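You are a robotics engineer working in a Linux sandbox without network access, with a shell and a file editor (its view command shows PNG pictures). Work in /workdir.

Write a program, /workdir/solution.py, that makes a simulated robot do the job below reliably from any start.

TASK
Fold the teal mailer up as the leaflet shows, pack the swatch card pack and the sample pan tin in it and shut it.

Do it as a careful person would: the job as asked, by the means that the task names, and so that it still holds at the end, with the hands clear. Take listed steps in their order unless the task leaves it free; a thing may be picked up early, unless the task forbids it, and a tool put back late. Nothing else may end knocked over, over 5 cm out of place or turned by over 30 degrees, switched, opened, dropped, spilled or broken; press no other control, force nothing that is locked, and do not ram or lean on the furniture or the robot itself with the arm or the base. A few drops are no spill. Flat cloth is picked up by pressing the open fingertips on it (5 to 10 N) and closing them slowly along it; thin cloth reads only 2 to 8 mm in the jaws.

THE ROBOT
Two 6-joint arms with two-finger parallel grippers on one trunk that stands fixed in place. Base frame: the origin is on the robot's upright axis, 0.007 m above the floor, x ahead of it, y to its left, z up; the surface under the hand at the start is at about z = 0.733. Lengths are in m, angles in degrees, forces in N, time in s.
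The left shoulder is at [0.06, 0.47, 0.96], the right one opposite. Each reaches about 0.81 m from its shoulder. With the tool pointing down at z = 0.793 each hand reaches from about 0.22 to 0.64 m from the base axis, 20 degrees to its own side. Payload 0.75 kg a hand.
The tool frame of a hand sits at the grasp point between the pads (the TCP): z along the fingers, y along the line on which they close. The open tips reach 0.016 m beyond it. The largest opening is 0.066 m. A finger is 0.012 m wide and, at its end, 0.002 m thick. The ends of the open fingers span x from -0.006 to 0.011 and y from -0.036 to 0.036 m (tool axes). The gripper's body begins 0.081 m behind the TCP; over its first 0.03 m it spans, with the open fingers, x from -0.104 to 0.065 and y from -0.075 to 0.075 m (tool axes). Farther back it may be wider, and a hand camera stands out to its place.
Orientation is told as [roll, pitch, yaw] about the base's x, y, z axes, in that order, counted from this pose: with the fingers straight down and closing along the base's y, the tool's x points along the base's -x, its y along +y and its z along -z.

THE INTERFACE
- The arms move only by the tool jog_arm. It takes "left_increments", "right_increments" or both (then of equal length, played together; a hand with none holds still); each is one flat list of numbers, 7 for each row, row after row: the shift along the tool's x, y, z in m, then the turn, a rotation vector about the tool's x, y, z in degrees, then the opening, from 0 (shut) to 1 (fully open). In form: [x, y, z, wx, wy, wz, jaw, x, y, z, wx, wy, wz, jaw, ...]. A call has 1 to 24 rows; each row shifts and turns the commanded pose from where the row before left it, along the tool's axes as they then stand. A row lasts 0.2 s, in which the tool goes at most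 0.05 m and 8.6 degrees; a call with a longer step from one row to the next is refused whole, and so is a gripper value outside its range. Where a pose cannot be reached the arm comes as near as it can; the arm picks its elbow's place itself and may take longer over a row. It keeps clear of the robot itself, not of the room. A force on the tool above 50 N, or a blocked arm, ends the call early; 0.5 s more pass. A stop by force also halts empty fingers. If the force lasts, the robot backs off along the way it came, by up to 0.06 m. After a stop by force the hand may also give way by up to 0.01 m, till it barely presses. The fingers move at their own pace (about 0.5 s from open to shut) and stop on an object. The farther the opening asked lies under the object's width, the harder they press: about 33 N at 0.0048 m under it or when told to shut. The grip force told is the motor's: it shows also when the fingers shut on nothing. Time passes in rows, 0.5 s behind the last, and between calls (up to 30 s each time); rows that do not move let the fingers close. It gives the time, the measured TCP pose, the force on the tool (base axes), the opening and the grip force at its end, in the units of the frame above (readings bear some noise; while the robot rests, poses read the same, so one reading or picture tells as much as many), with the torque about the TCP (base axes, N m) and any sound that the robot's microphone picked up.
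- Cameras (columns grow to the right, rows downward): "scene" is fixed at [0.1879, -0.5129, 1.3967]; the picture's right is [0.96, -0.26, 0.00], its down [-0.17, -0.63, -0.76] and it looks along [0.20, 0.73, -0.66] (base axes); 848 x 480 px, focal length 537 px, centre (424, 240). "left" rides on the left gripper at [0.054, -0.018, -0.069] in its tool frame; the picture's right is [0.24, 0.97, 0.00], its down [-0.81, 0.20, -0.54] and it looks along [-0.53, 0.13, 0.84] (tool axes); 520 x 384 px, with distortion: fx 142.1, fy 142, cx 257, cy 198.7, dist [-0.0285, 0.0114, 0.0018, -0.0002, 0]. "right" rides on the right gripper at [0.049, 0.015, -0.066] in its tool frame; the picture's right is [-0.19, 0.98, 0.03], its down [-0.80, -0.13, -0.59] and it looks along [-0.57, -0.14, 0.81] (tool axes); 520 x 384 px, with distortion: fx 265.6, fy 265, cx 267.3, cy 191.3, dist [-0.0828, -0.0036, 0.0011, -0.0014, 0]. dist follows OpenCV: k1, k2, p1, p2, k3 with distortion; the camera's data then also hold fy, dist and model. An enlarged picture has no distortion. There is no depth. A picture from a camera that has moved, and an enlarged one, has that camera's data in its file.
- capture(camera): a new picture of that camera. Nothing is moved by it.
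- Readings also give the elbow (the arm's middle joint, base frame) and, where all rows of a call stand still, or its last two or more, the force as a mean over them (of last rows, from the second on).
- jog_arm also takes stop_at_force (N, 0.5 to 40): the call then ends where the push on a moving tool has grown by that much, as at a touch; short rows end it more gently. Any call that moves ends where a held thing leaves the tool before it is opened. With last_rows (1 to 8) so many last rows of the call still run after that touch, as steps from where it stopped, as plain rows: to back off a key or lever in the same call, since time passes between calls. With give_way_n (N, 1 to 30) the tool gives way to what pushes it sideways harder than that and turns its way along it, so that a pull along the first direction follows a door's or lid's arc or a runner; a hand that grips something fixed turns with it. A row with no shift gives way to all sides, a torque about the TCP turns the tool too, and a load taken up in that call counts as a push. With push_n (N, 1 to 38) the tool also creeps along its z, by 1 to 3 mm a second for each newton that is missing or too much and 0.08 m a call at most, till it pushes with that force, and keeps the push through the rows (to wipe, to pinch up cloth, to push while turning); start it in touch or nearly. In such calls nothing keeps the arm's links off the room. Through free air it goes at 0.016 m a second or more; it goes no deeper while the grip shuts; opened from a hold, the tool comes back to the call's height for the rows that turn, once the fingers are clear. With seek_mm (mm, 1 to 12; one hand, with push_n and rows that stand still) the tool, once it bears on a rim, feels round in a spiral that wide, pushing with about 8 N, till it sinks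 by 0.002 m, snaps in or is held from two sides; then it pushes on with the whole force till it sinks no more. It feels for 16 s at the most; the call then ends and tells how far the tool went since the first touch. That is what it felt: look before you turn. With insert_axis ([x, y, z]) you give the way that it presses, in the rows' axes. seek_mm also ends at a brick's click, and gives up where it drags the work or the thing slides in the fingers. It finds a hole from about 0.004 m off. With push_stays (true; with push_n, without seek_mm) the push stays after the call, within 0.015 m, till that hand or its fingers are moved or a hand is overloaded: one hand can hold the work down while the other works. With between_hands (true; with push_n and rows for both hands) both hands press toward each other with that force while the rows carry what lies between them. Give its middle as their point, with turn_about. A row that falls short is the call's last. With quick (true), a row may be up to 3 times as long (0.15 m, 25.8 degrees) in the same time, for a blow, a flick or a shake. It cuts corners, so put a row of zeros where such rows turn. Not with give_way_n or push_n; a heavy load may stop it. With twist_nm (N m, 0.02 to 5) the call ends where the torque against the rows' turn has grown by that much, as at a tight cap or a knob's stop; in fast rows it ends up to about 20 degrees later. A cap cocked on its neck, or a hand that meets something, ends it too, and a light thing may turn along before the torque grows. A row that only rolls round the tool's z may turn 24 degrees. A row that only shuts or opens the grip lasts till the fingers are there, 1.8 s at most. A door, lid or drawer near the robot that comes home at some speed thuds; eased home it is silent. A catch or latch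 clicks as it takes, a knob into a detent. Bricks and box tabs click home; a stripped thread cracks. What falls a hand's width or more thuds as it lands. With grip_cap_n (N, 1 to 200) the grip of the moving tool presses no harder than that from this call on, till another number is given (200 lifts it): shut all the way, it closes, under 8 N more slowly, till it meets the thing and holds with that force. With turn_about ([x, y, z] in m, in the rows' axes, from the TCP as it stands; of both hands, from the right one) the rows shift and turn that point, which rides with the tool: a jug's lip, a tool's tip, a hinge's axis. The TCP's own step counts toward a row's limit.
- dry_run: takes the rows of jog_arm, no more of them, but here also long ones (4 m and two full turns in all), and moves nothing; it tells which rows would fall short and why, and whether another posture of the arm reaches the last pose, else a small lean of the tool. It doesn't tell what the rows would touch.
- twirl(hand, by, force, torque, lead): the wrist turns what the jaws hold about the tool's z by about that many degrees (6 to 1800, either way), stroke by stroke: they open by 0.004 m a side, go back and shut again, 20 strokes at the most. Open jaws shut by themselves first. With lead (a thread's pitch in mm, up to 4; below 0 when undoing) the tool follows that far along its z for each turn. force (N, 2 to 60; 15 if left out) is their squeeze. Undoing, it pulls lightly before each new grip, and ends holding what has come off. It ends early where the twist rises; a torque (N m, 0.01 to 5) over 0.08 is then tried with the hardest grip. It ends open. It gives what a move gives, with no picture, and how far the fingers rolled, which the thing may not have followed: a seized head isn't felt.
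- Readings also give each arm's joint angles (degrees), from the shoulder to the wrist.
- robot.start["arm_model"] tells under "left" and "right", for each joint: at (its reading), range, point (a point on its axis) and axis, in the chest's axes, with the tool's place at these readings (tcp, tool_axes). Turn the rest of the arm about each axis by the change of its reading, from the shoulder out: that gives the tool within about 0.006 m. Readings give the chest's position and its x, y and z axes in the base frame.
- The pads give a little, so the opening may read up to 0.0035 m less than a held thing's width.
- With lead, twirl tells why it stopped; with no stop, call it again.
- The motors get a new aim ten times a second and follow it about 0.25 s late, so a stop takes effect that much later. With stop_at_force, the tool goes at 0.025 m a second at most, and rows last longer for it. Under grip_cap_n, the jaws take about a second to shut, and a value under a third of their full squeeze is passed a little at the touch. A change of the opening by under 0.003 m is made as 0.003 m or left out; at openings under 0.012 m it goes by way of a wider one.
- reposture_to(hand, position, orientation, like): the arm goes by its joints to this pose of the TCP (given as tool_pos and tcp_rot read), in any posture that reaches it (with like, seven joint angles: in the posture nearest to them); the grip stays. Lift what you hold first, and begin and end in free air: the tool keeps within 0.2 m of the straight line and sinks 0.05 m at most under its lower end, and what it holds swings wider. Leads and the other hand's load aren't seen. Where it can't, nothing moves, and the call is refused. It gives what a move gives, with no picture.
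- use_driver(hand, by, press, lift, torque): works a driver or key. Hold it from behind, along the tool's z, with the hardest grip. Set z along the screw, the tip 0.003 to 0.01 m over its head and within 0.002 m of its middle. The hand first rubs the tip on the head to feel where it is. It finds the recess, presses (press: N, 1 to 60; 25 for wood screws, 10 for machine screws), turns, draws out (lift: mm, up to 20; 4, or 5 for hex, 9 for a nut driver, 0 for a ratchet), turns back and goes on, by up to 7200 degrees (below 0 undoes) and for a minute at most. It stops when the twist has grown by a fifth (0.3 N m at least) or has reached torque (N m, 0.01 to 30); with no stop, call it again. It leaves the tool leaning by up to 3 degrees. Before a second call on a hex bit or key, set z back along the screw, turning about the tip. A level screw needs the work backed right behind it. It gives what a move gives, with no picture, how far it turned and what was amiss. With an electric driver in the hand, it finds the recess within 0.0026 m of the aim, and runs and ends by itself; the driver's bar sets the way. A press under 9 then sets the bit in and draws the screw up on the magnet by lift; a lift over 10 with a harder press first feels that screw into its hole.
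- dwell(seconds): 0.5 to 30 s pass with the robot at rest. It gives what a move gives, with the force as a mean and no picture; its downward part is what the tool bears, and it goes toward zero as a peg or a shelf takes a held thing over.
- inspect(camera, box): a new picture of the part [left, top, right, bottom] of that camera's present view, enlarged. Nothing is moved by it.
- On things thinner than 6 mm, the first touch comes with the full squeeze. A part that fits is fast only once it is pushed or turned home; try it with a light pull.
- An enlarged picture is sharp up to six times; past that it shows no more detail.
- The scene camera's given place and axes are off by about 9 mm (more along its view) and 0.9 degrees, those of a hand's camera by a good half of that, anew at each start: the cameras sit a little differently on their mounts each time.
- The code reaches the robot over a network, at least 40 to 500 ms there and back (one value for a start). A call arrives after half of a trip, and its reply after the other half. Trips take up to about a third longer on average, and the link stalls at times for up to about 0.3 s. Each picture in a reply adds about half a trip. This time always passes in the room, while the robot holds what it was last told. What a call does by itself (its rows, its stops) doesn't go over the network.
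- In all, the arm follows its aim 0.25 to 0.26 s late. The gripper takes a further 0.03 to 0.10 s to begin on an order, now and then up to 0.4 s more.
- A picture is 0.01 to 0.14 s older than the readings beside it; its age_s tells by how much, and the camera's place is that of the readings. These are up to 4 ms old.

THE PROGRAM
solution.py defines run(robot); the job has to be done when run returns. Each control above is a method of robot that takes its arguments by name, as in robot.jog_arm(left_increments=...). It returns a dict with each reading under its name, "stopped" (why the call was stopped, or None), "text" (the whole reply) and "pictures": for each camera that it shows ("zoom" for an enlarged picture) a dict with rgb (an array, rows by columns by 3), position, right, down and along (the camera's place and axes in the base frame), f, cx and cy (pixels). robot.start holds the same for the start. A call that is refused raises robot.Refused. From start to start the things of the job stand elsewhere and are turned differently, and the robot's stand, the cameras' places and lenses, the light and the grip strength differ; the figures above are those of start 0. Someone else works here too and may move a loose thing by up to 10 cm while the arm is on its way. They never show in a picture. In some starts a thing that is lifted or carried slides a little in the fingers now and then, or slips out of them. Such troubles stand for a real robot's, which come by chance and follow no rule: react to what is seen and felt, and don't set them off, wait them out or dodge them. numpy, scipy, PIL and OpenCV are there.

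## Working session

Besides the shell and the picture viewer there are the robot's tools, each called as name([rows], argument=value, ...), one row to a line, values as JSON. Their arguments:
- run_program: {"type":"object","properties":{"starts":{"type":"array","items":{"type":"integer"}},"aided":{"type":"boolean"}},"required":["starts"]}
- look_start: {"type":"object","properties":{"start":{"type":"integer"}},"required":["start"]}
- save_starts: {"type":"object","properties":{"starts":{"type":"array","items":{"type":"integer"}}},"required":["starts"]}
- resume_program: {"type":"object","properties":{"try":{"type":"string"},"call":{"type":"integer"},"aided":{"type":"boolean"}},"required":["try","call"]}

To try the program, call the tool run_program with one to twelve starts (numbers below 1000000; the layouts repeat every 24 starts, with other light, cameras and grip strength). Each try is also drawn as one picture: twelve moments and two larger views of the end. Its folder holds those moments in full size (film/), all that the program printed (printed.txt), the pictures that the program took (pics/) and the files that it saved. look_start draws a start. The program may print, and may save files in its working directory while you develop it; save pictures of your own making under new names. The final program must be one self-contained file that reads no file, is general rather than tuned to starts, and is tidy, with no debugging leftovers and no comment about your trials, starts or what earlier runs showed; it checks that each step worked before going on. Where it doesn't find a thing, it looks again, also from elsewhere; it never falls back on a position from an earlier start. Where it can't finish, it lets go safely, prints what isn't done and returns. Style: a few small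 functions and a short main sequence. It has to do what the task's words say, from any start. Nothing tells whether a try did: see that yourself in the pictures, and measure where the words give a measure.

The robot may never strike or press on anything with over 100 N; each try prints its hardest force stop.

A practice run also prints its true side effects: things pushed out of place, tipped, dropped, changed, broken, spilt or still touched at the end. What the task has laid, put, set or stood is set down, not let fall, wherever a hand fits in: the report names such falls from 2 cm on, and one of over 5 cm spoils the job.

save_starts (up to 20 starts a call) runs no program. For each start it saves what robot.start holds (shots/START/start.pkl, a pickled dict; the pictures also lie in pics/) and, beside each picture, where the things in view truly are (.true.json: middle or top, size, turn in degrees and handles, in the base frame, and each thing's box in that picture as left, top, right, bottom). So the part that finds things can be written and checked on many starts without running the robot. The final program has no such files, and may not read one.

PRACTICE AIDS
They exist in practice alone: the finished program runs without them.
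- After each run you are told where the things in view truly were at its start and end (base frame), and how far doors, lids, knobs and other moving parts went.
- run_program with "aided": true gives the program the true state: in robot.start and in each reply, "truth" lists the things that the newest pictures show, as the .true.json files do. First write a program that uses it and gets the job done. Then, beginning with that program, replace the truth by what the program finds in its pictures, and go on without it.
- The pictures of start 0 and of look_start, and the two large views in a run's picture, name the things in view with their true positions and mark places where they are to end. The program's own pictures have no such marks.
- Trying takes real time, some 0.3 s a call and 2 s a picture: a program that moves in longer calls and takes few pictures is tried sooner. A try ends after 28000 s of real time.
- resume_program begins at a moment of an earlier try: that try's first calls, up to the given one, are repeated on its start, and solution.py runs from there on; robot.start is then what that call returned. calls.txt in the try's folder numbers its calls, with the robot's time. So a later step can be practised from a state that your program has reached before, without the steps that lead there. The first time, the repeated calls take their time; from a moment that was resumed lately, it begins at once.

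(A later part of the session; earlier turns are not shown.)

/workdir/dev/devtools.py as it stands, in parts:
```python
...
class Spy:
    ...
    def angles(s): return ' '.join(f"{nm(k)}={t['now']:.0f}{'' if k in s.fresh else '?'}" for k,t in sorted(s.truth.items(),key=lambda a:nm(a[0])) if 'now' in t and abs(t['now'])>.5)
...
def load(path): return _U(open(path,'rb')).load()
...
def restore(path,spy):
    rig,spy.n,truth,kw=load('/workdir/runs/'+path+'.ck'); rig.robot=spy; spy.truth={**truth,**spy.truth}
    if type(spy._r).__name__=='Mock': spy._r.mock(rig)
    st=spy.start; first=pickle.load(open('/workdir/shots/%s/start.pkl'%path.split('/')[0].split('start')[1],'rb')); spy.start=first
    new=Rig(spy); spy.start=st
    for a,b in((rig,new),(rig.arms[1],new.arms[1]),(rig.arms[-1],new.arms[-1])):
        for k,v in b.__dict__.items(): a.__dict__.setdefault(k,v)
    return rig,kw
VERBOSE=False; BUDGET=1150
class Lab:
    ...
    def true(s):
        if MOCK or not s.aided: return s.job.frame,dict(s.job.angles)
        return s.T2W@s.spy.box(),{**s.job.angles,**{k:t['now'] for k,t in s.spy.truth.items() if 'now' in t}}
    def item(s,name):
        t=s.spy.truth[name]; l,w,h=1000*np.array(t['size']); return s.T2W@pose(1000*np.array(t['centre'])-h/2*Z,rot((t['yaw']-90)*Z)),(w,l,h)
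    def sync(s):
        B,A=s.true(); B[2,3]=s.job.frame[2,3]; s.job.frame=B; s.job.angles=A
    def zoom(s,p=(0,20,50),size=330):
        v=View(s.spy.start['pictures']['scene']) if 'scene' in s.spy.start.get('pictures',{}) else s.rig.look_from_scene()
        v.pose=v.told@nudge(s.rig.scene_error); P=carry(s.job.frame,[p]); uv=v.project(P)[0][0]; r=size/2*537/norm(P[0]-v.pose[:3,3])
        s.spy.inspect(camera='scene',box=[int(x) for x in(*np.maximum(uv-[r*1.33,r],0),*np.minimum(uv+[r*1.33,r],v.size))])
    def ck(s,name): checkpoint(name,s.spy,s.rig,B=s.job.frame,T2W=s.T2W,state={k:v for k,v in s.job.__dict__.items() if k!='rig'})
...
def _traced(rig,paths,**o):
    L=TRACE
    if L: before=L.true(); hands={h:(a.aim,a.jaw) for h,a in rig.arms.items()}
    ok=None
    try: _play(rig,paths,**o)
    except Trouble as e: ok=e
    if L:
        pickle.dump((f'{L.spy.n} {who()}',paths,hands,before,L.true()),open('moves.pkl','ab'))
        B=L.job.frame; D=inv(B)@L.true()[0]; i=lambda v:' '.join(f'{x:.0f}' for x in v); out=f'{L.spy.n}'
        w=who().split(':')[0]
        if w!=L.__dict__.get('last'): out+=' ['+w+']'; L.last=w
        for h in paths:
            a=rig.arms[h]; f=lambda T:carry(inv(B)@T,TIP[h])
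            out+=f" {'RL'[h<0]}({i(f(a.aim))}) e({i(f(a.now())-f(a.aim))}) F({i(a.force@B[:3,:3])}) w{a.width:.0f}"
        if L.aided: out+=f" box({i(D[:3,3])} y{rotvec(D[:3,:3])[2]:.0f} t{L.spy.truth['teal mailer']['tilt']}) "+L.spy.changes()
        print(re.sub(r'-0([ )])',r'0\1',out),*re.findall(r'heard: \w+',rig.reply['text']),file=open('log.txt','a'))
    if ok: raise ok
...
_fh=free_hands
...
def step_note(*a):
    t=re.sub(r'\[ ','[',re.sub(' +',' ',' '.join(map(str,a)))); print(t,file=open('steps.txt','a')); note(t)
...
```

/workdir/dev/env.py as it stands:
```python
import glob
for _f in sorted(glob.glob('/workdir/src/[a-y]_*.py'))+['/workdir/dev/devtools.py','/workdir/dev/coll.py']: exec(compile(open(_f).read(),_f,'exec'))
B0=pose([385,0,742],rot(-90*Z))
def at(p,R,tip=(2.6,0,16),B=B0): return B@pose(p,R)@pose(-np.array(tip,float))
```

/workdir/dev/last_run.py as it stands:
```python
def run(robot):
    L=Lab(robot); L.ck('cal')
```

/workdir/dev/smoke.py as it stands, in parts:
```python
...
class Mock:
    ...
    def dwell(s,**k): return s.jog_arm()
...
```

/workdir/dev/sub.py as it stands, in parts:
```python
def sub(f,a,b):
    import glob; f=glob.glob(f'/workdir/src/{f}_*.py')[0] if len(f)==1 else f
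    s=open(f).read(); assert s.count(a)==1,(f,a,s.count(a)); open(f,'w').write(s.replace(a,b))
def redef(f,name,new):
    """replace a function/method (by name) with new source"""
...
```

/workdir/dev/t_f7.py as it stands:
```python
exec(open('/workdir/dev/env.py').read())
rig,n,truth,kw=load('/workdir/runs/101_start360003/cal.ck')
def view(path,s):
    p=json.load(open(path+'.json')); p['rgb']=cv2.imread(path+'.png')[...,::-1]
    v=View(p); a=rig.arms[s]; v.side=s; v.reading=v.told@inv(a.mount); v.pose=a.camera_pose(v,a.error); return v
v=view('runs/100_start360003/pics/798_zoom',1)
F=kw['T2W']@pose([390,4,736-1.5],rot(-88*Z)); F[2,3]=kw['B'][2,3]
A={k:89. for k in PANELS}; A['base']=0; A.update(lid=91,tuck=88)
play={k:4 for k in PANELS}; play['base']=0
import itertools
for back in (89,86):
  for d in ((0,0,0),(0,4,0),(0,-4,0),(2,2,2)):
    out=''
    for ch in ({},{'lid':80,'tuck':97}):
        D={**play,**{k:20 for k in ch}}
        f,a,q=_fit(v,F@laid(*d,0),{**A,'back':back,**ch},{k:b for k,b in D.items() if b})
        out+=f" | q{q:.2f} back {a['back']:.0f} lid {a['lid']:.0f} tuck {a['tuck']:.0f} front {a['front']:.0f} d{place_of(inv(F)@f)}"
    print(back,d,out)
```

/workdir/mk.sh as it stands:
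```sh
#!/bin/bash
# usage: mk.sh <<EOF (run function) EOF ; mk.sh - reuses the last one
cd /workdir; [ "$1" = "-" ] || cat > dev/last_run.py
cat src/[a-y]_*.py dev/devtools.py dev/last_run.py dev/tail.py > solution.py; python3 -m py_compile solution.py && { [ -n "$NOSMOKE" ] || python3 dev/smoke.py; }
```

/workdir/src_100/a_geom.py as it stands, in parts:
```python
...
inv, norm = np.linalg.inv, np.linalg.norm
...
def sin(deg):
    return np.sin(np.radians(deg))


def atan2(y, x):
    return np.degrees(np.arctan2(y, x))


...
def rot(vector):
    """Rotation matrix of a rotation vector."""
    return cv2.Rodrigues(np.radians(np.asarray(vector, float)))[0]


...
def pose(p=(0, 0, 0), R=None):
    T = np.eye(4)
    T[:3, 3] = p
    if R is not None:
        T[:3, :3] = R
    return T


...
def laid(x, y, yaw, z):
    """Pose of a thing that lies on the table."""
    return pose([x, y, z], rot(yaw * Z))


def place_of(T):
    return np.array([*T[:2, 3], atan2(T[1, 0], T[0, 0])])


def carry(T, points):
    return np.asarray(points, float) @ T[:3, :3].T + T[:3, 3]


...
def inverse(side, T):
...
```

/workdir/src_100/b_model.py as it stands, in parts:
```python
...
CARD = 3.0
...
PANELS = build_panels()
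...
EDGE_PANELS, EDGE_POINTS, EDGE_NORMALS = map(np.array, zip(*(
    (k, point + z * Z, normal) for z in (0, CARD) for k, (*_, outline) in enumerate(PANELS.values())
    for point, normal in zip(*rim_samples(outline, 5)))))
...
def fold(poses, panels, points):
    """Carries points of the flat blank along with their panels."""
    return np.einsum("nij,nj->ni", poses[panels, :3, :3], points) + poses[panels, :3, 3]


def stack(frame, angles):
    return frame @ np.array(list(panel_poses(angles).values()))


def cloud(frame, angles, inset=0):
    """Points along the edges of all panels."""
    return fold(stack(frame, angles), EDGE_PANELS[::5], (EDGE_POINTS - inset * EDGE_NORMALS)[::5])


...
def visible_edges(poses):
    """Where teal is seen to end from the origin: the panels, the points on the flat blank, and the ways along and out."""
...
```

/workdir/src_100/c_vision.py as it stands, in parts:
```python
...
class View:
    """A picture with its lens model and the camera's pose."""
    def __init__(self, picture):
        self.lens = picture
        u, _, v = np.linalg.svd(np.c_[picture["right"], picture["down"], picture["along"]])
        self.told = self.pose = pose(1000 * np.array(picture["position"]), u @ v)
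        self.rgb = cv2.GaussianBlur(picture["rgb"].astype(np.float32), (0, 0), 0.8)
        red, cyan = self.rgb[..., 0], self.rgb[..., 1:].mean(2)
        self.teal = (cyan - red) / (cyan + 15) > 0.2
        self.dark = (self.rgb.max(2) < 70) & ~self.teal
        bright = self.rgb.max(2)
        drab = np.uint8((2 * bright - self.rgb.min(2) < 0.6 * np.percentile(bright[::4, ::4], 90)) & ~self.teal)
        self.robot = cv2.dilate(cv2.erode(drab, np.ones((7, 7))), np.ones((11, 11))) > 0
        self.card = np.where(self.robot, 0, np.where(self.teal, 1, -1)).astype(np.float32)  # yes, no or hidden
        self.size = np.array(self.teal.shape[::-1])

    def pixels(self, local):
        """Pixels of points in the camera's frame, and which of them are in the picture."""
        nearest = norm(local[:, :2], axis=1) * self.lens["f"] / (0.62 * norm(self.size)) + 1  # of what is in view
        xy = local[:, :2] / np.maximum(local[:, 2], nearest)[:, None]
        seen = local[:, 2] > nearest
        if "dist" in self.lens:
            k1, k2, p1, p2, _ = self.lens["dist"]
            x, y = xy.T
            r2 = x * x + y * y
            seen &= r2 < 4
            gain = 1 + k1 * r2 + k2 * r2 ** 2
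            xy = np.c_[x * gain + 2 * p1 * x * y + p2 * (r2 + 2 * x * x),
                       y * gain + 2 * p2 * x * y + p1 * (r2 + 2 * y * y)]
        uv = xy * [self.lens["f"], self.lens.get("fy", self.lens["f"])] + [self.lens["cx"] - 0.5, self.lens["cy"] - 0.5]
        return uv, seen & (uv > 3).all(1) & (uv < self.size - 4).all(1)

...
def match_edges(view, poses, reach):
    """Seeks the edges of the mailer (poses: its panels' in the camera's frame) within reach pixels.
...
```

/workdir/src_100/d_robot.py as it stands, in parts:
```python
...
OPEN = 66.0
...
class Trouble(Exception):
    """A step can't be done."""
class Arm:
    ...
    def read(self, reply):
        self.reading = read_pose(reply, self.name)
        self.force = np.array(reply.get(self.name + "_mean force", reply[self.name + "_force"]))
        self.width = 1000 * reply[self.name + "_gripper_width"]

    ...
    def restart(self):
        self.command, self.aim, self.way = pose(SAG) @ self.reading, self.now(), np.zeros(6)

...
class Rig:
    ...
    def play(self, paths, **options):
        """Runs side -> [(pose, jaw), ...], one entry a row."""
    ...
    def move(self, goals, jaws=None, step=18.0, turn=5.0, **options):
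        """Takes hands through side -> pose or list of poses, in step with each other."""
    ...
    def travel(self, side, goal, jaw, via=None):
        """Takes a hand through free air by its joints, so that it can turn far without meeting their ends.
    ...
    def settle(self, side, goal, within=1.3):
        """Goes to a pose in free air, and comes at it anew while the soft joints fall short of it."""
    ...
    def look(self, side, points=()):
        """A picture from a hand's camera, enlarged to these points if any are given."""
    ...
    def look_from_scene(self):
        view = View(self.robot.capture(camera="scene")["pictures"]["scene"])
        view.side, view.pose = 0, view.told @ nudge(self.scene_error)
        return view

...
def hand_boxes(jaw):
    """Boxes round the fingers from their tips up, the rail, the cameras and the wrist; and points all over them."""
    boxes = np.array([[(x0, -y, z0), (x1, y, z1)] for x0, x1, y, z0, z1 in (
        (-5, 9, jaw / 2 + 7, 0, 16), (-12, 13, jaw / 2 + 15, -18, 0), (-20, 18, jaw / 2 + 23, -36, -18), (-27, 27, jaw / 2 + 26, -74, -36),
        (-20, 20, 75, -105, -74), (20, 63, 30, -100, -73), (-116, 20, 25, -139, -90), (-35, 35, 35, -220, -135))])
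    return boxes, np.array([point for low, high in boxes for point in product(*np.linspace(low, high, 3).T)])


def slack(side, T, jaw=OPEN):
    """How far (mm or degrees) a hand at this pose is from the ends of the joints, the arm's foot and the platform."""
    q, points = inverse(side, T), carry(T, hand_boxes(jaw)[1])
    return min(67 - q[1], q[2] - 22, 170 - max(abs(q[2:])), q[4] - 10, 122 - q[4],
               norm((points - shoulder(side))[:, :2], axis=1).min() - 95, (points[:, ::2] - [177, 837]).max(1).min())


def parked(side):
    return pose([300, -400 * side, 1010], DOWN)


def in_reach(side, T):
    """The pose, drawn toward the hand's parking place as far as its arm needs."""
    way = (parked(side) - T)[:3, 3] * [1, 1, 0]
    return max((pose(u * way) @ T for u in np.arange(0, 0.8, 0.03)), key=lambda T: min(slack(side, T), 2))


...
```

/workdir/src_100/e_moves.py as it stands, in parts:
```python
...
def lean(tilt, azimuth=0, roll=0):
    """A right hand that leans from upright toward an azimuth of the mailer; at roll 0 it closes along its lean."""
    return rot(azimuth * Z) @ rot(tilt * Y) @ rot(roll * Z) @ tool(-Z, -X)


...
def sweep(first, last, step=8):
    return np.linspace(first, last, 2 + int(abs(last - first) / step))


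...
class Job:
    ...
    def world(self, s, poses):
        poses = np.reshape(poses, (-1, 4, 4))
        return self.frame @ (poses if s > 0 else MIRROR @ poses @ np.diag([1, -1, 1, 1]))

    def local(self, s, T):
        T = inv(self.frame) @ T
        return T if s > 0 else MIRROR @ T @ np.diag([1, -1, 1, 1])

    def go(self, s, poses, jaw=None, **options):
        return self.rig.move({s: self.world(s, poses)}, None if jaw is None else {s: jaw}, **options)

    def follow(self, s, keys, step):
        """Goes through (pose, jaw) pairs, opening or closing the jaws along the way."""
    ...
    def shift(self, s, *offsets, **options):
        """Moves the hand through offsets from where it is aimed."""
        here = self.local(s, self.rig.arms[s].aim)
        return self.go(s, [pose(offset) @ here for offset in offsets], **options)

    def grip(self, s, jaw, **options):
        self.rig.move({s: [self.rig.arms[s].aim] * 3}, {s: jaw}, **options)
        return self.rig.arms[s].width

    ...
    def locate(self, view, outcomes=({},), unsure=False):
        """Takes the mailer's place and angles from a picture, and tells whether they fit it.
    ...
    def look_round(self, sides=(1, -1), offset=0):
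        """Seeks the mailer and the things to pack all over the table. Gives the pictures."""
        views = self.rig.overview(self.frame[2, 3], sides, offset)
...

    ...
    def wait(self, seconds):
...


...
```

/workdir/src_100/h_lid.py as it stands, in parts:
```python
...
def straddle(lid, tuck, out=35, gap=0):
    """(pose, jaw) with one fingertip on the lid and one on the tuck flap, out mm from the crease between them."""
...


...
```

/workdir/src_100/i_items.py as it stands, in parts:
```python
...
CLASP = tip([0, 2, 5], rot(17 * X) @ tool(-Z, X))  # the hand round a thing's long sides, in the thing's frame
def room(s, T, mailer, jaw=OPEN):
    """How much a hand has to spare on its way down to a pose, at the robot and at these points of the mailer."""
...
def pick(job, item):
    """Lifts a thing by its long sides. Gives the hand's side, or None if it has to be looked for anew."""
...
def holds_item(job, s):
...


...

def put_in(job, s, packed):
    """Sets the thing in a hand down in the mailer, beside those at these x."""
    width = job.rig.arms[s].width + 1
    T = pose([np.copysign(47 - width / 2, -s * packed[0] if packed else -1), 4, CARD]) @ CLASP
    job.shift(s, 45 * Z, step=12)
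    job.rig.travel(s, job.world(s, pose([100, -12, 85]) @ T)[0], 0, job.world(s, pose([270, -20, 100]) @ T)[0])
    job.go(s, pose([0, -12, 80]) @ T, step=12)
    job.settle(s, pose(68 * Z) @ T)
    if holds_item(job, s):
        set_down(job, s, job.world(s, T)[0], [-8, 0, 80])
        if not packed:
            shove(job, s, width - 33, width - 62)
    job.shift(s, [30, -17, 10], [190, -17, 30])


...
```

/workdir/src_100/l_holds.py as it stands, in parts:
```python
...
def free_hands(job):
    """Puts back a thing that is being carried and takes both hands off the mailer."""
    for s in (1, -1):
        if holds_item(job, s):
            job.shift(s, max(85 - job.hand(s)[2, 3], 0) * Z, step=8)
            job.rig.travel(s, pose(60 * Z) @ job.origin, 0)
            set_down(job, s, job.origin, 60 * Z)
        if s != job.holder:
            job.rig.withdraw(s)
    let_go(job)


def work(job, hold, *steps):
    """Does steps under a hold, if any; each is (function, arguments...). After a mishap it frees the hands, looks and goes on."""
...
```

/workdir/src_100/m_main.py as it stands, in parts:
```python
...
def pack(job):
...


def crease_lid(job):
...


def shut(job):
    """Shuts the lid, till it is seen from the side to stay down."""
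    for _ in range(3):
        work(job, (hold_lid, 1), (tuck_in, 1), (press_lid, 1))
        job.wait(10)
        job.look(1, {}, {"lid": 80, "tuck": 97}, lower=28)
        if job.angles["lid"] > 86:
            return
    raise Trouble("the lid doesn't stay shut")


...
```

```bash
cd /workdir && cat >> dev/t_f7.py <<'E'
ims=[]
for ch in ({'lid':88,'back':90},{'lid':82.3,'tuck':96,'back':90.4}):
    im=np.ascontiguousarray(v.lens['rgb'][...,::-1]); P=stack(inv(v.pose)@F@laid(-1.2,-.5,-.4,0),{**A,**ch})
    pa,pt,al,ou=visible_edges(P); uv,_=v.pixels(fold(P,pa,pt))
    for u in uv: cv2.circle(im,tuple(np.int32(u+.5)),2,(0,0,255),-1)
    (_,_,uv,_),sh,miss=match_edges(v,P,2)
    for u in uv: cv2.circle(im,tuple(np.int32(u+.5)),2,(0,255,255),-1)
    print(len(sh),miss,im.shape); ims.append(im)
ims.append(np.repeat(np.uint8(127*(v.card+1))[...,None],3,2))
cv2.imwrite('/tmp/o.png',np.hstack(ims))
E
sed -i 's/^for back in (89,86):/for back in ():/' dev/t_f7.py; python dev/t_f7.py
```

```text
139 19 (385, 520, 3)
121 9 (385, 520, 3)
```

View /tmp/o.png

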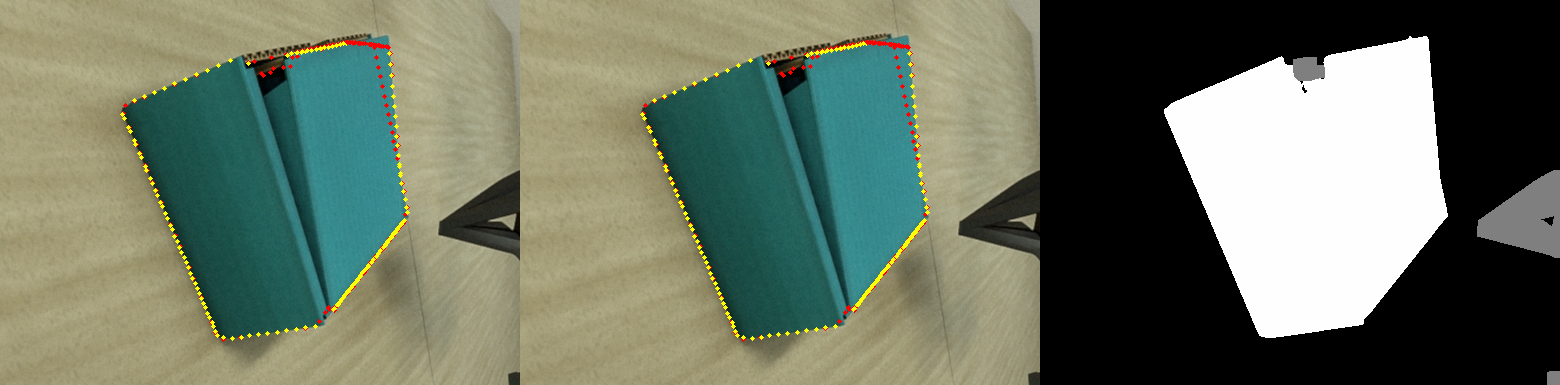

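```bash
cd /workdir && cat dev/sub.py dev/tail.py; cat dev/t_look.py | head -40; python - <<'E'
import json,glob,numpy as np
S={}
for f in glob.glob('/workdir/shots/*/pics/000_scene.true.json'):
    t=json.load(open(f)); t=t if isinstance(t,list) else t.get('things',t)
    for x in t:
        if x['name'] in('swatch card pack','sample pan tin'): S.setdefault(x['name'],[]).append(x['size'])
for k,v in S.items(): v=np.array(v); print(k,len(v),v.min(0),v.max(0))
E
ls runs/*/looks.pkl | wc -l; sed -n 548,580p runs/100_start360003/calls.txt | awk '{printf "%s %s %s; ",$1,$2,substr($4,1,3)}'
```

```text
def sub(f,a,b):
    import glob; f=glob.glob(f'/workdir/src/{f}_*.py')[0] if len(f)==1 else f
    s=open(f).read(); assert s.count(a)==1,(f,a,s.count(a)); open(f,'w').write(s.replace(a,b))
def redef(f,name,new):
    """replace a function/method (by name) with new source"""
    import glob,ast; f=glob.glob(f'/workdir/src/{f}_*.py')[0] if len(f)==1 else f
    s=open(f).read(); L=s.split('\n'); n=[x for x in ast.walk(ast.parse(s)) if isinstance(x,(ast.FunctionDef,ast.ClassDef)) and x.name==name]; assert len(n)==1,(f,name,len(n))
    a,b=n[0].lineno-1,n[0].end_lineno
    if not new:
        while b<len(L) and not L[b].strip(): b+=1
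    L[a:b]=new.strip('\n').split('\n') if new else []; open(f,'w').write('\n'.join(L))

_run=run
def run(robot):
    try: _run(robot); step_note('END',TRACE.spy.n,f't{TRACE.spy.t:.0f} real{time.time()-TRACE.t0:.0f}')
    except Exception as e:
        import traceback; step_note('TROUBLE',type(e).__name__,str(e)[:90],*[f'{f.name}:{f.lineno}' for f in traceback.extract_tb(e.__traceback__)[2:9]])
        if MOCK: raise
        if TRACE: TRACE.zoom()
exec(open('/workdir/dev/env.py').read())
st=pickle.load(open('shots/0/start.pkl','rb'))
class R: start=st
rig=Rig(R)
for c in [(385,0,-90),(378,-20,-91),(388,8,-89),(398,20,-90),(315,0,-90),(300,-20,-90),(451,3,-117),(427,-45,-118),(340,0,-62)]:
    job=Job(rig,laid(*c,738)); o=[]
    for s in(1,-1):
        arm=rig.arms[s]; upmost = arm.mount[:3, :3] @ [0, -arm.lens.lens["cy"] / arm.lens.lens["f"], 1]
        for lower in (0,28)[:1+(s>0)]:
          for eye,tilt in (([190, -25, 280], 43), ([130, -35, 310], 30), ([240, -35, 260], 48)):
            Rr = lean(tilt + lower) @ rot(max(18 - atan2(upmost[0], upmost[2]), 0) * Y)
            T=job.world(s, pose(rot(lower * Y) @ eye, Rr) @ pose([-52, 0, 68]))[0]; U=in_reach(s,T)
            o.append('%s%.0f>%.0f(%.0f)'%('RL'[s<0],slack(s,T),slack(s,U),norm((U-T)[:3,3])))
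        o.append('aside%.0f'%slack(s,job.world(s,ASIDE)[0]))
    print(c,*o)
swatch card pack 58 [0.069 0.046 0.016] [0.08  0.054 0.018]
sample pan tin 58 [0.066 0.041 0.017] [0.076 0.048 0.019]
101
548 1764.8 jog; 549 1773.2 jog; 550 1775.9 jog; 551 1776.2 ins; 552 1780.8 jog; 553 1785.1 jog; 554 1786.5 jog; 555 1786.8 cap; 556 1789.5 jog; 557 1791.9 jog; 558 1793.2 jog; 559 1795.2 jog; 560 1796.7 jog; 561 1802.3 jog; 562 1807.9 jog; 563 1811.1 jog; 564 1813.6 jog; 565 1814.8 jog; 566 1816.6 jog; 567 1818.3 jog; 568 1820.0 jog; 569 1821.8 jog; 570 1825.5 jog; 571 1828.0 jog; 572 1830.9 jog; 573 1832.2 jog; 574 1837.8 jog; 575 1841.3 jog; 576 1844.3 jog; 577 1849.8 jog; 578 1853.0 jog; 579 1854.3 jog; 580 1854.5 cap; 
```

```bash
cd /workdir && python - <<'E'
exec(open('dev/sub.py').read())
sub('c','''        self.size = np.array(self.teal.shape[::-1])
''','''        self.size, centre = np.array(self.teal.shape[::-1]), [picture["cx"], picture["cy"]]
        self.field = 1.2 * norm(np.maximum(centre, self.size - centre)) / picture["f"]
''')
sub('c','''norm(local[:, :2], axis=1) * self.lens["f"] / (0.62 * norm(self.size)) + 1''','''norm(local[:, :2], axis=1) / self.field + 1''')
sub('dev/devtools.py','''        print(re.sub(r'-0''','''        if L.aided and ITEMS: out+=''.join(f' {n[1]}[{i(place_of(inv(B)@L.item(n)[0]))} z{(inv(B)@L.item(n)[0])[2,3]:.0f} t{L.spy.truth[n]["tilt"]}]' for n in('swatch card pack','sample pan tin') if n in L.spy.fresh)
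        print(re.sub(r'-0''')
sub('dev/devtools.py','VERBOSE=False;','ITEMS=False; VERBOSE=False;')
sub('dev/devtools.py','''    return rig,kw
''','''    for h in(1,-1): rig.arms[h].lens=new.arms[h].lens
    return rig,kw
''')
sub('dev/devtools.py','''    def zoom(s,''','''    def adopt(s,robot,n,angles=None,play=None):
        for a in s.rig.arms.values():
            r=s.__dict__.setdefault('_r',None) or robot.dwell(seconds=0.5); s._r=r
            a.read(r); a.restart(); a.jaw=a.width
        s.rig.look_from_scene(); s.spy.n=n+2
        s.job.angles.update(angles or {}); s.job.play.update(play or {}); s.sync()
    def zoom(s,''')
E
NOSMOKE=1 ./mk.sh <<'E'
ITEMS=True
BOX={k:89. for k in PANELS if k not in('base','lid','tuck',('wing',1),('wing',-1))}
def run(robot):
    L=Lab(robot,'101_start360003/cal'); job=L.job
    L.adopt(robot,551,BOX,dict(front=1.5,back=1.5))
    job.look_round(); job.look(1); job.rig.travel(1,parked(1),OPEN)
    s=pick(job,max(job.items,key=lambda i:-i.pose[1,3])); job.rig.look_from_scene()
    put_in(job,s,[]); L.zoom(size=200)
E
```

```text
(no output)
```

resume_program(try="100_start360003", call=551, aided=true)

```text
start 360003: the program ran to its end; ended at 1949 s after 73 calls; force stops 0; side effects: none; picture: runs/103_start360003/film.png
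truly, at the start (base frame, m): teal mailer middle [0.466, -0.159, 0.736], turned -10.0 degrees; swatch card pack middle [0.287, -0.469, 0.744], turned -18.0 degrees; teal mailer inside top [0.467, -0.155, 0.738], turned -10.0 degrees; sample pan tin middle [0.455, 0.205, 0.743], turned -174.0 degrees; teal mailer left lid wing middle [0.402, 0.014, 0.736], turned to 0.0 degrees (shut 90.0, open 0.0); teal mailer left back ear middle [0.379, -0.064, 0.736], turned to 0.0 degrees (shut 90.0, open 0.0); teal mailer lid middle [0.494, -0.002, 0.736], turned to -0.0 degrees (shut 90.0, open 0.0); teal mailer left wall top middle [0.323, -0.134, 0.736], turned to -0.0 degrees (shut 90.0, open 0.0); teal mailer tuck flap middle [0.507, 0.072, 0.736], turned to -0.0 degrees (shut 90.0, open 0.0); teal mailer back wall middle [0.48, -0.08, 0.736], turned to -0.0 degrees (shut 90.0, open 0.0); teal mailer left outer wall middle [0.355, -0.14, 0.736], turned to -0.0 degrees (shut 90.0, open 0.0); teal mailer left inner wall middle [0.292, -0.129, 0.736], turned to -0.0 degrees (shut 90.0, open 0.0); teal mailer front wall middle [0.452, -0.238, 0.736], turned to 0.0 degrees (shut 90.0, open 0.0); teal mailer right lid wing middle [0.585, -0.018, 0.736], turned to 0.0 degrees (shut 90.0, open 0.0); teal mailer left front ear middle [0.351, -0.219, 0.736], turned to -0.0 degrees (shut 90.0, open 0.0); teal mailer right back ear middle [0.581, -0.099, 0.736], turned to 0.0 degrees (shut 90.0, open 0.0)
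truly, at the end (base frame, m): teal mailer middle [0.394, -0.003, 0.736], turned -92.0 degrees; swatch card pack middle [0.404, 0.035, 0.747], turned 167.0 degrees; teal mailer inside top [0.398, -0.003, 0.738], turned -92.0 degrees; sample pan tin middle [0.473, 0.315, 0.743], turned 89.0 degrees; teal mailer right lid wing middle [0.443, -0.098, 0.845], turned to 0.1 degrees (shut 90.0, open 0.0); teal mailer right wall top middle [0.391, -0.083, 0.794], turned to 90.6 degrees (shut 90.0, open 0.0); teal mailer right outer wall middle [0.391, -0.086, 0.766], turned to 89.5 degrees (shut 90.0, open 0.0); teal mailer right front ear middle [0.362, -0.082, 0.764], turned to 89.4 degrees (shut 90.0, open 0.0); teal mailer right inner wall middle [0.391, -0.079, 0.766], turned to 88.7 degrees (shut 90.0, open 0.0); teal mailer right back ear middle [0.42, -0.084, 0.764], turned to 89.4 degrees (shut 90.0, open 0.0); teal mailer lid middle [0.446, -0.005, 0.844], turned to 0.1 degrees (shut 90.0, open 0.0); teal mailer tuck flap middle [0.447, -0.005, 0.919], turned to -0.0 degrees (shut 90.0, open 0.0); teal mailer front wall middle [0.342, -0.001, 0.765], turned to 89.3 degrees (shut 90.0, open 0.0); teal mailer back wall middle [0.445, -0.005, 0.766], turned to 89.5 degrees (shut 90.0, open 0.0); teal mailer left wall top middle [0.396, 0.077, 0.794], turned to 92.6 degrees (shut 90.0, open 0.0); teal mailer left inner wall middle [0.396, 0.073, 0.766], turned to 86.7 degrees (shut 90.0, open 0.0)
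truly, parts that move: teal mailer left lid wing turns from 90 (shut) to 0 (open) degrees: 0 at the start, 0 to 0 on the way, 0 at the end; teal mailer left back ear turns from 90 (shut) to 0 (open) degrees: 0 at the start, -20.6 to 138 on the way, 89.4 at the end; teal mailer lid turns from 90 (shut) to 0 (open) degrees: -0 at the start, -0.1 to 0.2 on the way, 0.1 at the end; teal mailer left wall top turns from 90 (shut) to 0 (open) degrees: -0 at the start, -0.5 to 98.1 on the way, 92.6 at the end; teal mailer tuck flap turns from 90 (shut) to 0 (open) degrees: -0 at the start, -0 to -0 on the way, -0 at the end; teal mailer back wall turns from 90 (shut) to 0 (open) degrees: -0 at the start, -0 to 89.5 on the way, 89.5 at the end; teal mailer left outer wall turns from 90 (shut) to 0 (open) degrees: -0 at the start, -0 to 90.5 on the way, 89.5 at the end; teal mailer left inner wall turns from 90 (shut) to 0 (open) degrees: -0 at the start, -0 to 110.2 on the way, 86.7 at the end
```

```bash
cd /workdir && tail -22 runs/103_start360003/log.txt | cut -c1-190; cat runs/103_start360003/steps.txt | cut -c1-200; grep -o '"name": "swatch[^}]*' shots/360003/pics/000_scene.true.json | head -2; python -c "
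import json
t=json.load(open('shots/360003/pics/000_scene.true.json'))
print([(x['name'],x['size']) for x in t if 'mailer' not in x['name']])"
```

```text
597 R(469 -91 40) e(0 -1 0) F(-1 3 3) w66 box(1 1 0 y0 t0)  w[470 -90 -16 z1 t0] a[-320 70 91 z0 t0]
598 R(469 -91 40) e(-1 1 -1) F(-1 3 4) w66 box(1 1 0 y0 t0)  w[470 -90 -16 z1 t0] a[-320 70 91 z0 t0]
599 R(469 -91 40) e(1 0 -1) F(-1 0 1) w66 box(1 1 0 y0 t0)  w[470 -90 -16 z1 t0] a[-320 70 91 z0 t0]
600 R(469 -91 40) e(1 2 0) F(-1 3 4) w66 box(1 1 0 y0 t0)  w[470 -90 -16 z1 t0] a[-320 70 91 z0 t0]
602 R(470 -92 5) e(1 0 1) F(0 0 3) w66 box(1 1 0 y0 t0)  w[470 -90 -16 z1 t0] a[-320 70 91 z0 t0]
603 R(470 -92 5) e(0 1 0) F(-1 -1 4) w47 box(1 1 0 y0 t0)  w[470 -91 -16 z1 t0] a[-320 70 91 z0 t0]
604 R(470 -92 5) e(0 1 0) F(-1 -3 6) w47 box(1 1 0 y0 t0)  w[470 -91 -16 z1 t0] a[-320 70 91 z0 t0]
605 R(470 -92 47) e(1 0 1) F(0 -2 -5) w47 box(1 1 0 y0 t0)  w[471 -91 -16 z43 t0] a[-320 70 91 z0 t0]
607 [put_in] R(470 -92 92) e(1 1 0) F(-1 -2 -6) w47 box(1 1 0 y0 t0)  w[471 -90 -16 z87 t0] a[-320 70 91 z0 t0]
610 R(77 -6 93) e(2 0 -3) F(9 -5 0) w47 box(1 1 0 y0 t0)  w[79 -6 180 z86 t1] a[-320 70 91 z0 t0]
611 R(-23 -6 88) e(2 1 -2) F(13 -6 0) w47 box(1 1 0 y0 t0)  w[-21 -6 180 z81 t1] a[-320 70 91 z0 t0]
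612 R(-23 6 76) e(1 1 -1) F(11 -6 1) w47 box(1 1 0 y0 t0)  w[-22 7 180 z70 t0] a[-320 70 91 z0 t0]
613 R(-23 6 76) e(-1 0 -2) F(13 -7 1) w47 box(1 1 0 y0 t0)  w[-24 6 180 z69 t0] a[-320 70 91 z0 t0]
614 R(-23 6 76) e(-2 0 0) F(10 -6 1) w47 box(1 1 0 y0 t0)  w[-25 6 180 z71 t0] a[-320 70 91 z0 t0]
615 R(-23 6 76) e(-1 0 0) F(13 -8 0) w47 box(1 1 0 y0 t0)  w[-24 6 180 z71 t1] a[-320 70 91 z0 t0]
616 [set_down] R(-23 6 7) e(3 1 2) F(13 -7 7) w47 box(0 2 0 y0 t0)  w[-20 6 180 z4 t1] a[-320 70 91 z0 t0]
617 R(-23 6 7) e(2 0 2) F(-1 0 0) w56 box(0 2 0 y0 t0)  w[-21 6 180 z4 t0] a[-320 70 91 z0 t0]
618 R(-23 -2 88) e(0 0 1) F(-2 1 -4) w56 box(0 2 0 y0 t0)  w[-21 6 180 z4 t0] a[-320 70 91 z0 t0]
619 [shove] R(15 4 80) e(0 1 2) F(-13 7 -2) w0 box(0 2 0 y0 t0)  w[-21 6 180 z4 t0] a[-320 70 91 z0 t0]
621 R(-9 4 85) e(1 1 0) F(0 0 -4) w0 box(0 2 0 y0 t0)  w[-38 10 169 z4 t0] a[-320 70 91 z0 t0]
622 [put_in] R(181 -13 115) e(0 0 3) F(-8 6 -2) w0 box(0 2 0 y0 t0)  w[-38 10 169 z4 t0] a[-320 70 91 z0 t0]
# END 624 t1949 real142
566 run round [393 -2 -91] err [1 1 1] [473 320 179]89 [287 -466 73]88
569 run R q64 front=89 back=90 Rfe=89 Rbe=89 Rout=90 Rtop=91 Rinn=89 Lfe=89(-89) Lbe=89(-89) Lout=90(-90) Ltop=93 Linn=87(-87)
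578 run round [393 2 -92] err [-3 1 0] [288 -467 74]89
581 run R q62
590 run round [393 3 -93] err [-4 1 -1] [288 -467 73]90
593 run R q81 Rfe=89(-7) Rtop=91(+5) Rinn=89(+5) Lfe=89(-83) Lbe=89(-84) Lout=90(-78) Ltop=93(+18) Linn=87(-70)
END 624 t1949 real142
"name": "swatch card pack", "centre": [0.287, -0.469, 0.744], "size": [0.072, 0.048, 0.017], "yaw": -18.0, "tilt": 0, "foot_top_z": [0.735, 0.752], "box": [466, 140, 497, 160]Traceback (most recent call last):
  File "<string>", line 4, in <module>
    print([(x['name'],x['size']) for x in t if 'mailer' not in x['name']])
                                                               ~^^^^^^^^
TypeError: string indices must be integers, not 'str'
```

```bash
cd /workdir
python - <<'E'
exec(open('dev/sub.py').read())
sub('dev/devtools.py',"        s.job.angles.update(angles or {});","        s.spy.truth={k:t for k,t in s.spy.truth.items() if k in s.spy.fresh or 'now' not in t}\n        s.job.angles.update(angles or {});")
E
sed -i 's/^for back in ():/for back in (89,86):/' dev/t_f7.py; python dev/t_f7.py
cat > dev/t_lean.py <<'E'
exec(open('/workdir/dev/env.py').read())
A={k:89.5 for k in PANELS if k not in('base','lid','tuck',('wing',1),('wing',-1))}
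P=fold(stack(np.eye(4),A),EDGE_PANELS,EDGE_POINTS)
for c in [(385,0,-90),(374,-20,-92),(398,20,-84)]:
  for w in(41,54):
    o=[]
    for e in(-1,1):
        T=pose([e*(57-w/2),3,CARD+w/2*sin(12)],rot(-12*e*Y))@CLASP
        F=laid(*c,738)
        o.append('e%d slack %s room %.0f'%(e,[int(slack(1,F@pose(d)@T,w)) for d in([0,0,0],[0,-12,80],[100,-12,85],[270,-20,100])],room(1,F@T,carry(F,P),w+9)))
    print(c,w,*o)
E
python dev/t_lean.py; cat dev/vis.py | head -30; cat dev/t_f6.py | head -30
```

```text
89 (0, 0, 0)  | q0.82 back 90 lid 88 tuck 88 front 89 d[-0.9 -0.6 -0.4] | q0.82 back 90 lid 83 tuck 99 front 89 d[-1.6 -0.5 -0.4]
89 (0, 4, 0)  | q0.82 back 90 lid 88 tuck 88 front 89 d[-0.9 -0.6 -0.4] | q0.82 back 90 lid 83 tuck 99 front 89 d[-1.6 -0.5 -0.4]
89 (0, -4, 0)  | q0.82 back 90 lid 88 tuck 88 front 89 d[-0.9 -0.6 -0.4] | q0.82 back 90 lid 83 tuck 99 front 89 d[-1.6 -0.5 -0.4]
89 (2, 2, 2)  | q0.82 back 90 lid 88 tuck 88 front 89 d[-0.9 -0.6 -0.4] | q0.82 back 90 lid 83 tuck 99 front 89 d[-1.6 -0.5 -0.4]
86 (0, 0, 0)  | q0.80 back 90 lid 88 tuck 88 front 89 d[-1.  -0.6 -0.4] | q0.82 back 90 lid 83 tuck 99 front 89 d[-1.6 -0.5 -0.4]
86 (0, 4, 0)  | q0.81 back 90 lid 88 tuck 88 front 89 d[-1.  -0.6 -0.4] | q0.82 back 90 lid 83 tuck 99 front 89 d[-1.6 -0.5 -0.4]
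86 (0, -4, 0)  | q0.81 back 90 lid 88 tuck 88 front 89 d[-0.9 -0.6 -0.4] | q0.82 back 90 lid 83 tuck 99 front 89 d[-1.6 -0.6 -0.4]
86 (2, 2, 2)  | q0.81 back 90 lid 88 tuck 88 front 89 d[-1.  -0.6 -0.4] | q0.82 back 90 lid 83 tuck 99 front 89 d[-1.6 -0.5 -0.4]
147 22 (385, 520, 3)
133 14 (385, 520, 3)
(385, 0, -90) 41 e-1 slack [15, 24, 28, 17] room 1 e1 slack [12, 21, 37, 36] room 1
(385, 0, -90) 54 e-1 slack [16, 25, 27, 17] room 1 e1 slack [11, 20, 37, 37] room 1
(374, -20, -92) 41 e-1 slack [19, 28, 26, 15] room 1 e1 slack [16, 25, 41, 35] room 1
(374, -20, -92) 54 e-1 slack [20, 29, 25, 15] room 1 e1 slack [15, 24, 40, 36] room 1
(398, 20, -84) 41 e-1 slack [11, 20, 30, 18] room 1 e1 slack [8, 17, 33, 35] room 1
(398, 20, -84) 54 e-1 slack [12, 21, 29, 17] room 1 e1 slack [7, 16, 33, 36] room 1
exec(open('/workdir/dev/looks.py').read())
import sys
def draw(v,frame,angles):
    im=np.ascontiguousarray(v.lens['rgb']).copy(); im[v.robot]//=2; P=stack(inv(v.pose)@frame,angles); pn,pt,_,_=visible_edges(P)
    k=2; im=cv2.resize(im,None,fx=k,fy=k)
    for u in v.pixels(fold(P,pn,pt))[0]: cv2.circle(im,tuple(np.clip(k*u+.5*k,-9,3000).astype(int)),2,(255,0,0),-1)
    for u in match_edges(v,P,2)[0][2]: cv2.circle(im,tuple((k*u+.5*k).astype(int)),2,(255,255,255),-1)
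    return im
def test(a,which=0,show=True):
    v=mkview(*a['views'][which]); t=time.time(); F,A,q=fit_mailer(v,*prior(a,v))[:3]; D=inv(a['true'][0])@F; T=a['true'][1]
    if show: print(a['n'],'RL'[v.side<0],f"q{q:.2f} d({D[0,3]:.1f} {D[1,3]:.1f} {rotvec(D[:3,:3])[2]:.1f})",' '.join(f"{nm(k)}{'*'*(k in a['loose'])}{A[k]-T[k]:+.0f}" for k in A if abs(A[k]-T[k])>2.5),f"{time.time()-t:.0f}s"*(time.time()-t>3))
    return draw(v,F,A)

rng=np.random.default_rng(0); KICK=0
def prior(a,v):
    F,A=a['prior']; A=dict(A); T=a['true'][1]
    if isinstance(a['loose'],dict): d=a['loose']
    else:
        lock=[(n,s) for s in(1,-1) if T['top',s]>75 for n in('outer','top','inner','front ear','back ear')]
        d={k:20 if k in a['loose'] else 1.5 if lock and k in('front','back') else 4 for k in list(PANELS)[1:] if k not in lock and (abs(A[k])>3 or k in a['loose'] or k=='lid')}
    if KICK:
        F=F@nudge(rng.uniform(-1,1,6)*[KICK,KICK,0,0,0,min(KICK/2,25)])
        for k in d: A[k]+=rng.uniform(-1,1)*d[k]*(1 if T['lid']<45 else .1)
    return F,A,d
exec(open('/workdir/dev/t_f5.py').read().split('for p in sorted')[0]); exec('def synth'+open('/workdir/dev/t_f5.py').read().split('def synth')[1].split('for d,r in S')[0])
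S+=[('139',r) for r in looks('076_start139') if r['n'] in(790,910,989)]
for d,r in S:
    lens,P,side=r['views'][0]; F,A=r['prior']; D={**r['loose'],'lid':4,'tuck':4}; B,T=r['true']; print(d,place_of(inv(F)@B).round(),T['lid'])
    for lt in(None,(82,96),(74,102),(75,67),(62,75))[:1 if d=='139' else 5]:
        v=mkview(lens if lt is None else synth(lens,P,B,{**T,'lid':lt[0],'tuck':lt[1]}),P,side)
        R=[_fit(v,F,{**A,'lid':91,'tuck':88},D)]+[_fit(v,F,{**A,'lid':l,'tuck':t},{**D,'lid':20,'tuck':20}) for l,t in((80,97),(70,70))]
        print('  ',lt,*['| q%.2f lid %.0f %.0f'%(x[2],x[1]['lid'],x[1]['tuck']) for x in R],flush=True)
```

```bash
cd /workdir && cat > dev/t_look2.py <<'E'
exec(open('/workdir/dev/env.py').read())
for c in [(385,0,-88),(372,-15,-92),(398,15,-84)]:
    F=laid(*c,738)
    for eye,tilt,az in (([240,80,220],55,8),):
        for roll in (0,90,120,150,180,-150,-120,-90):
            T=F@pose(eye,lean(tilt,az,roll))@pose([-52,0,68]); P=carry(inv(F)@T,hand_boxes(66.)[1])
            print(c,roll,'slack %.0f'%slack(1,T),inverse(1,T).round(),P.min(0).round(),P.max(0).round())
    break
seen={}
for f in glob.glob('/workdir/shots/*/pics/000_scene.true.json'):
    t=json.load(open(f)); t=t if isinstance(t,list) else t.get('things',t)
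    for x in t:
        if 'mailer' not in x['name']: seen[x['name']]=x
print(seen.keys())
E
python dev/t_look2.py; cat src/k_place.py | head -60
```

```text
(385, 0, -88) 0 slack 29 [ 16.  38.  78.  59.  71. -18.] [141.  67. 139.] [381. 256. 336.]
(385, 0, -88) 90 slack 41 [  20.   26.   90.   60.   68. -106.] [134.   1. 207.] [359. 156. 398.]
(385, 0, -88) 120 slack 30 [  20.   22.   97.   62.   66. -140.] [132. -33. 186.] [370. 127. 390.]
(385, 0, -88) 150 slack -5 [  19.   20.  104.   63.   65. -175.] [140. -79. 161.] [380. 106. 368.]
(385, 0, -88) 180 slack 20 [ 17.  21. 107.  64.  64. 150.] [155. -86. 139.] [395.  97. 336.]
(385, 0, -88) -150 slack 43 [ 15.  24. 107.  65.  65. 116.] [172. -69. 120.] [413. 110. 325.]
(385, 0, -88) -120 slack 38 [ 13.  29. 102.  64.  66.  86.] [189. -17. 103.] [418. 138. 309.]
(385, 0, -88) -90 slack 34 [13. 33. 96. 63. 67. 58.] [191.   9.  95.] [418. 164. 293.]
dict_keys(['swatch card pack', 'sample pan tin'])
# ---------------------------------------------------------------- making room and bringing the mailer to hand

WORKPLACE = (378, -20, -91), (388, 8, -89)  # between these x, y and yaw both hands reach all of the mailer
PIVOT = pose([0, 45, 0])
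OPEN_BOX = {name: 90 for name in PANELS if name not in ("lid", "tuck", ("wing", 1), ("wing", -1))}
LOW_HANDS = np.vstack([plane_grid(np.arange(*xs, 6), np.arange(*ys, 6), 0).reshape(-1, 3) for xs, ys in (
    ((-276, 128), (-140, 152)), ((-345, 346), (-36, 25)))])  # where they pass low while folding
HANDY = (abs(TABLE_GRID[..., 0] - 450) < 170) & (abs(norm(abs(TABLE_GRID[..., :2]) - shoulder(-1)[:2], axis=2) - 420) < 160)


def route(start, middle, goal):
    """Poses that shift the mailer's pivot to a spot, turn it there and shift it on to its goal."""
    first, last = place_of(start @ PIVOT), place_of(goal @ PIVOT)
    last[2] = first[2] + wrap(last[2] - first[2])
    keys = np.array([first, [*middle, first[2]], [*middle, last[2]], last])
    steps = [v for a, b in zip(keys, keys[1:]) for v in np.linspace(a, b, int(norm((b - a) / [10, 10, 3]) + 0.9), endpoint=False)]
    return np.array([laid(*v, start[2, 3]) for v in steps + [last]]) @ inv(PIVOT)


def plan(job, top):
    """The mailer's way to the place of work, as far as the leaflet allows; that place; and [(thing, spot)] to move first."""
    def weigh(place, path):
        swept = np.vstack([carry(T, rim) for T in path])
        away = distance_to(np.vstack([swept, carry(place, LOW_HANDS)]))
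        cost = len(path) + 8 * max(16 - leaflet[cells(swept)].min(), 0) + 8 * max(70 - inland[cells((path @ PIVOT)[:, :3, 3])].min(), 0)
        moves = []
        for item, other in (job.items, job.items[::-1]):
            if away[cells(carry(item.pose, 1.2 * item.length * LABEL))].min() < 8 or hemmed(item, place):
                spots = TABLE_GRID[HANDY & (away > 60) & (inland > 48) & (distance_to(other.pose[None, :3, 3]) > 110)]
                spots = spots[spots[:, 1] * item.pose[1, 3] > 0]  # for the hand that takes it
                efforts = norm(spots[:, :2] - item.pose[:2, 3], axis=1) / 10 + np.maximum(80 - inland[cells(spots)], 0) / 3
                cost += 15 + efforts.min(initial=1000)
                moves += [(item, spots[efforts.argmin()])] if len(spots) else []
        return cost, path, place, moves

    def hemmed(item, place):
        return best_clasp(item.pose, cloud(place, OPEN_BOX))[0] < 4 < best_clasp(item.pose, cloud(place, {}))[0]

    inland, leaflet = distance_to(~top), distance_to(~top & (TABLE_GRID[..., 0] > 520))
    rim = cloud(np.eye(4), job.angles)
    rim, options = rim[rim[:, 2] < 30], []
    for y in {np.clip(job.frame[1, 3], -20, 20), -15, 15}:
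        place = laid(385 if inland[cells(np.array([330, y]))] > 45 else 398, y, -90, job.frame[2, 3])
        goal = max((pose(-back * X) @ place for back in range(0, 86, 5)), key=lambda T: min(leaflet[cells(carry(T, rim))].min(), 16))
        middles = [*product(range(310, 421, 22), range(-160, 161, 40)), *((T @ PIVOT)[:2, 3] for T in (job.frame, goal))]
        options += [weigh(place, route(job.frame, middle, goal)) for middle in middles]
    return min(options, key=lambda option: option[0])[1:]


def move_aside(job, item, spot, place):
    if s := pick(job, item):
        options = [laid(*spot[:2], yaw, job.frame[2, 3]) @ CLASP for yaw in range(0, 360, 15)]
        T = max(options, key=lambda T: room(s, T, cloud(place, OPEN_BOX)))
        job.rig.travel(s, pose(42 * Z) @ T, 0)
        if holds_item(job, s):
            set_down(job, s, T, 60 * Z)


def probe(job, s, T):
    """Presses the shut fingertips down at a pose on the mailer. Gives the height at which they stop."""
```

```bash
cd /workdir && python - <<'E'
exec(open('dev/sub.py').read())
redef('e','look','''
    def look(self, s, *outcomes, unsure=False, behind=False):
        """Locates the mailer from above a hand's side; from behind, the lid's front edge stands out."""
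        arm, outcomes = self.rig.arms[s], outcomes or [{}]
        self.angles.update(outcomes[0])
        upmost = arm.mount[:3, :3] @ [0, -arm.lens.lens["cy"] / arm.lens.lens["f"], 1]
        stance, roll = (pose(115 * Y, rot(14 * Y)), -155) if behind else (np.eye(4), 0)
        for attempt, (eye, tilt) in enumerate((([190, -25, 280], 43), ([130, -35, 310], 30), ([240, -35, 260], 48))):
            if attempt:
                self.look_round([s], 40 * attempt)
            R = lean(tilt, 0, roll) @ rot(max(18 - atan2(upmost[0], upmost[2]), 0) * Y)
            T = self.world(s, stance @ pose(eye, R) @ pose([-52, 0, 68]))[0]
            self.travel(s, self.local(s, in_reach(s, T)), OPEN)
            if self.locate(self.rig.look(s, cloud(self.frame, self.angles)), outcomes, unsure or attempt > 1):
                return
        raise Trouble("the mailer isn't seen as it should be")
''')
sub('m','lower=28','behind=True')
sub('m','seen from the side to stay down','seen to stay down')
redef('i','shove','')
redef('i','put_in','''
def put_in(job, s, packed):
    """Sets the thing in a hand down in the mailer, beside those at these x. The hand leans away from the side wall."""
    half, end = job.rig.arms[s].width / 2 + 0.5, -s * np.sign(packed[0]) if packed else -1
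    T = pose([end * (57 - half), 3, CARD + half * sin(12)], rot(-12 * end * Y)) @ CLASP
    up = np.array([-12 * end, 0, 64])
    job.shift(s, 45 * Z, step=12)
    job.rig.travel(s, job.world(s, pose([100, -12, 85]) @ T)[0], 0, job.world(s, pose([270, -20, 100]) @ T)[0])
    job.go(s, pose(up + [0, -12, 12]) @ T, step=12)
    job.settle(s, pose(up) @ T)
    if holds_item(job, s):
        set_down(job, s, *job.world(s, [T, pose(1.25 * up - 8 * Y) @ T]))
    job.shift(s, [30, -9, 10], [190, -9, 30])
''')
redef('i','set_down','''
def set_down(job, s, T, clear):
    job.rig.move({s: [pose(-Z) @ T] * 2}, step=5)
    job.grip(s, job.rig.arms[s].width + 10)
    job.rig.move({s: clear}, step=8, grip_cap_n=200)
''')
sub('k','set_down(job, s, T, 60 * Z)','set_down(job, s, T, pose(60 * Z) @ T)')
sub('l','set_down(job, s, job.origin, 60 * Z)','set_down(job, s, job.origin, pose(60 * Z) @ job.origin)')
E
grep -n "set_down" src/*.py | cut -c1-120
NOSMOKE=1 ./mk.sh <<'E'
ITEMS=True
BOX={k:89. for k in PANELS if k not in('base','lid','tuck',('wing',1),('wing',-1))}
def part(job,s,to):
    job.follow(s, [straddle(lid, 0, 33, -4) for lid in sweep(75, to)], step=3); job.angles.update(lid=91,tuck=88); job.wait(30); return True
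def run(robot):
    L=Lab(robot,'101_start360003/cal'); job=L.job
    L.adopt(robot,551,BOX,dict(front=1.5,back=1.5))
    pack(job); L.zoom(size=200); L.ck('packed'); crease_lid(job); L.ck('creased')
    for to in (80,84,87,93):
        work(job, (hold_lid, 1), (tuck_in, 1), (part, 1,to)); job.wait(10)
        job.look(1, {}, {"lid": 80, "tuck": 97}, behind=True)
        step_note('LID',to,[(round(r[1]['lid'],1),round(r[1]['back'],1),round(r[2],2)) for r in FITS],L.spy.angles())
    _fh(job)
E
```

```text
src/i_items.py:69:def set_down(job, s, T, clear):
src/i_items.py:85:        set_down(job, s, *job.world(s, [T, pose(1.25 * up - 8 * Y) @ T]))
src/k_place.py:56:            set_down(job, s, T, pose(60 * Z) @ T)
src/l_holds.py:76:            set_down(job, s, job.origin, pose(60 * Z) @ job.origin)
```

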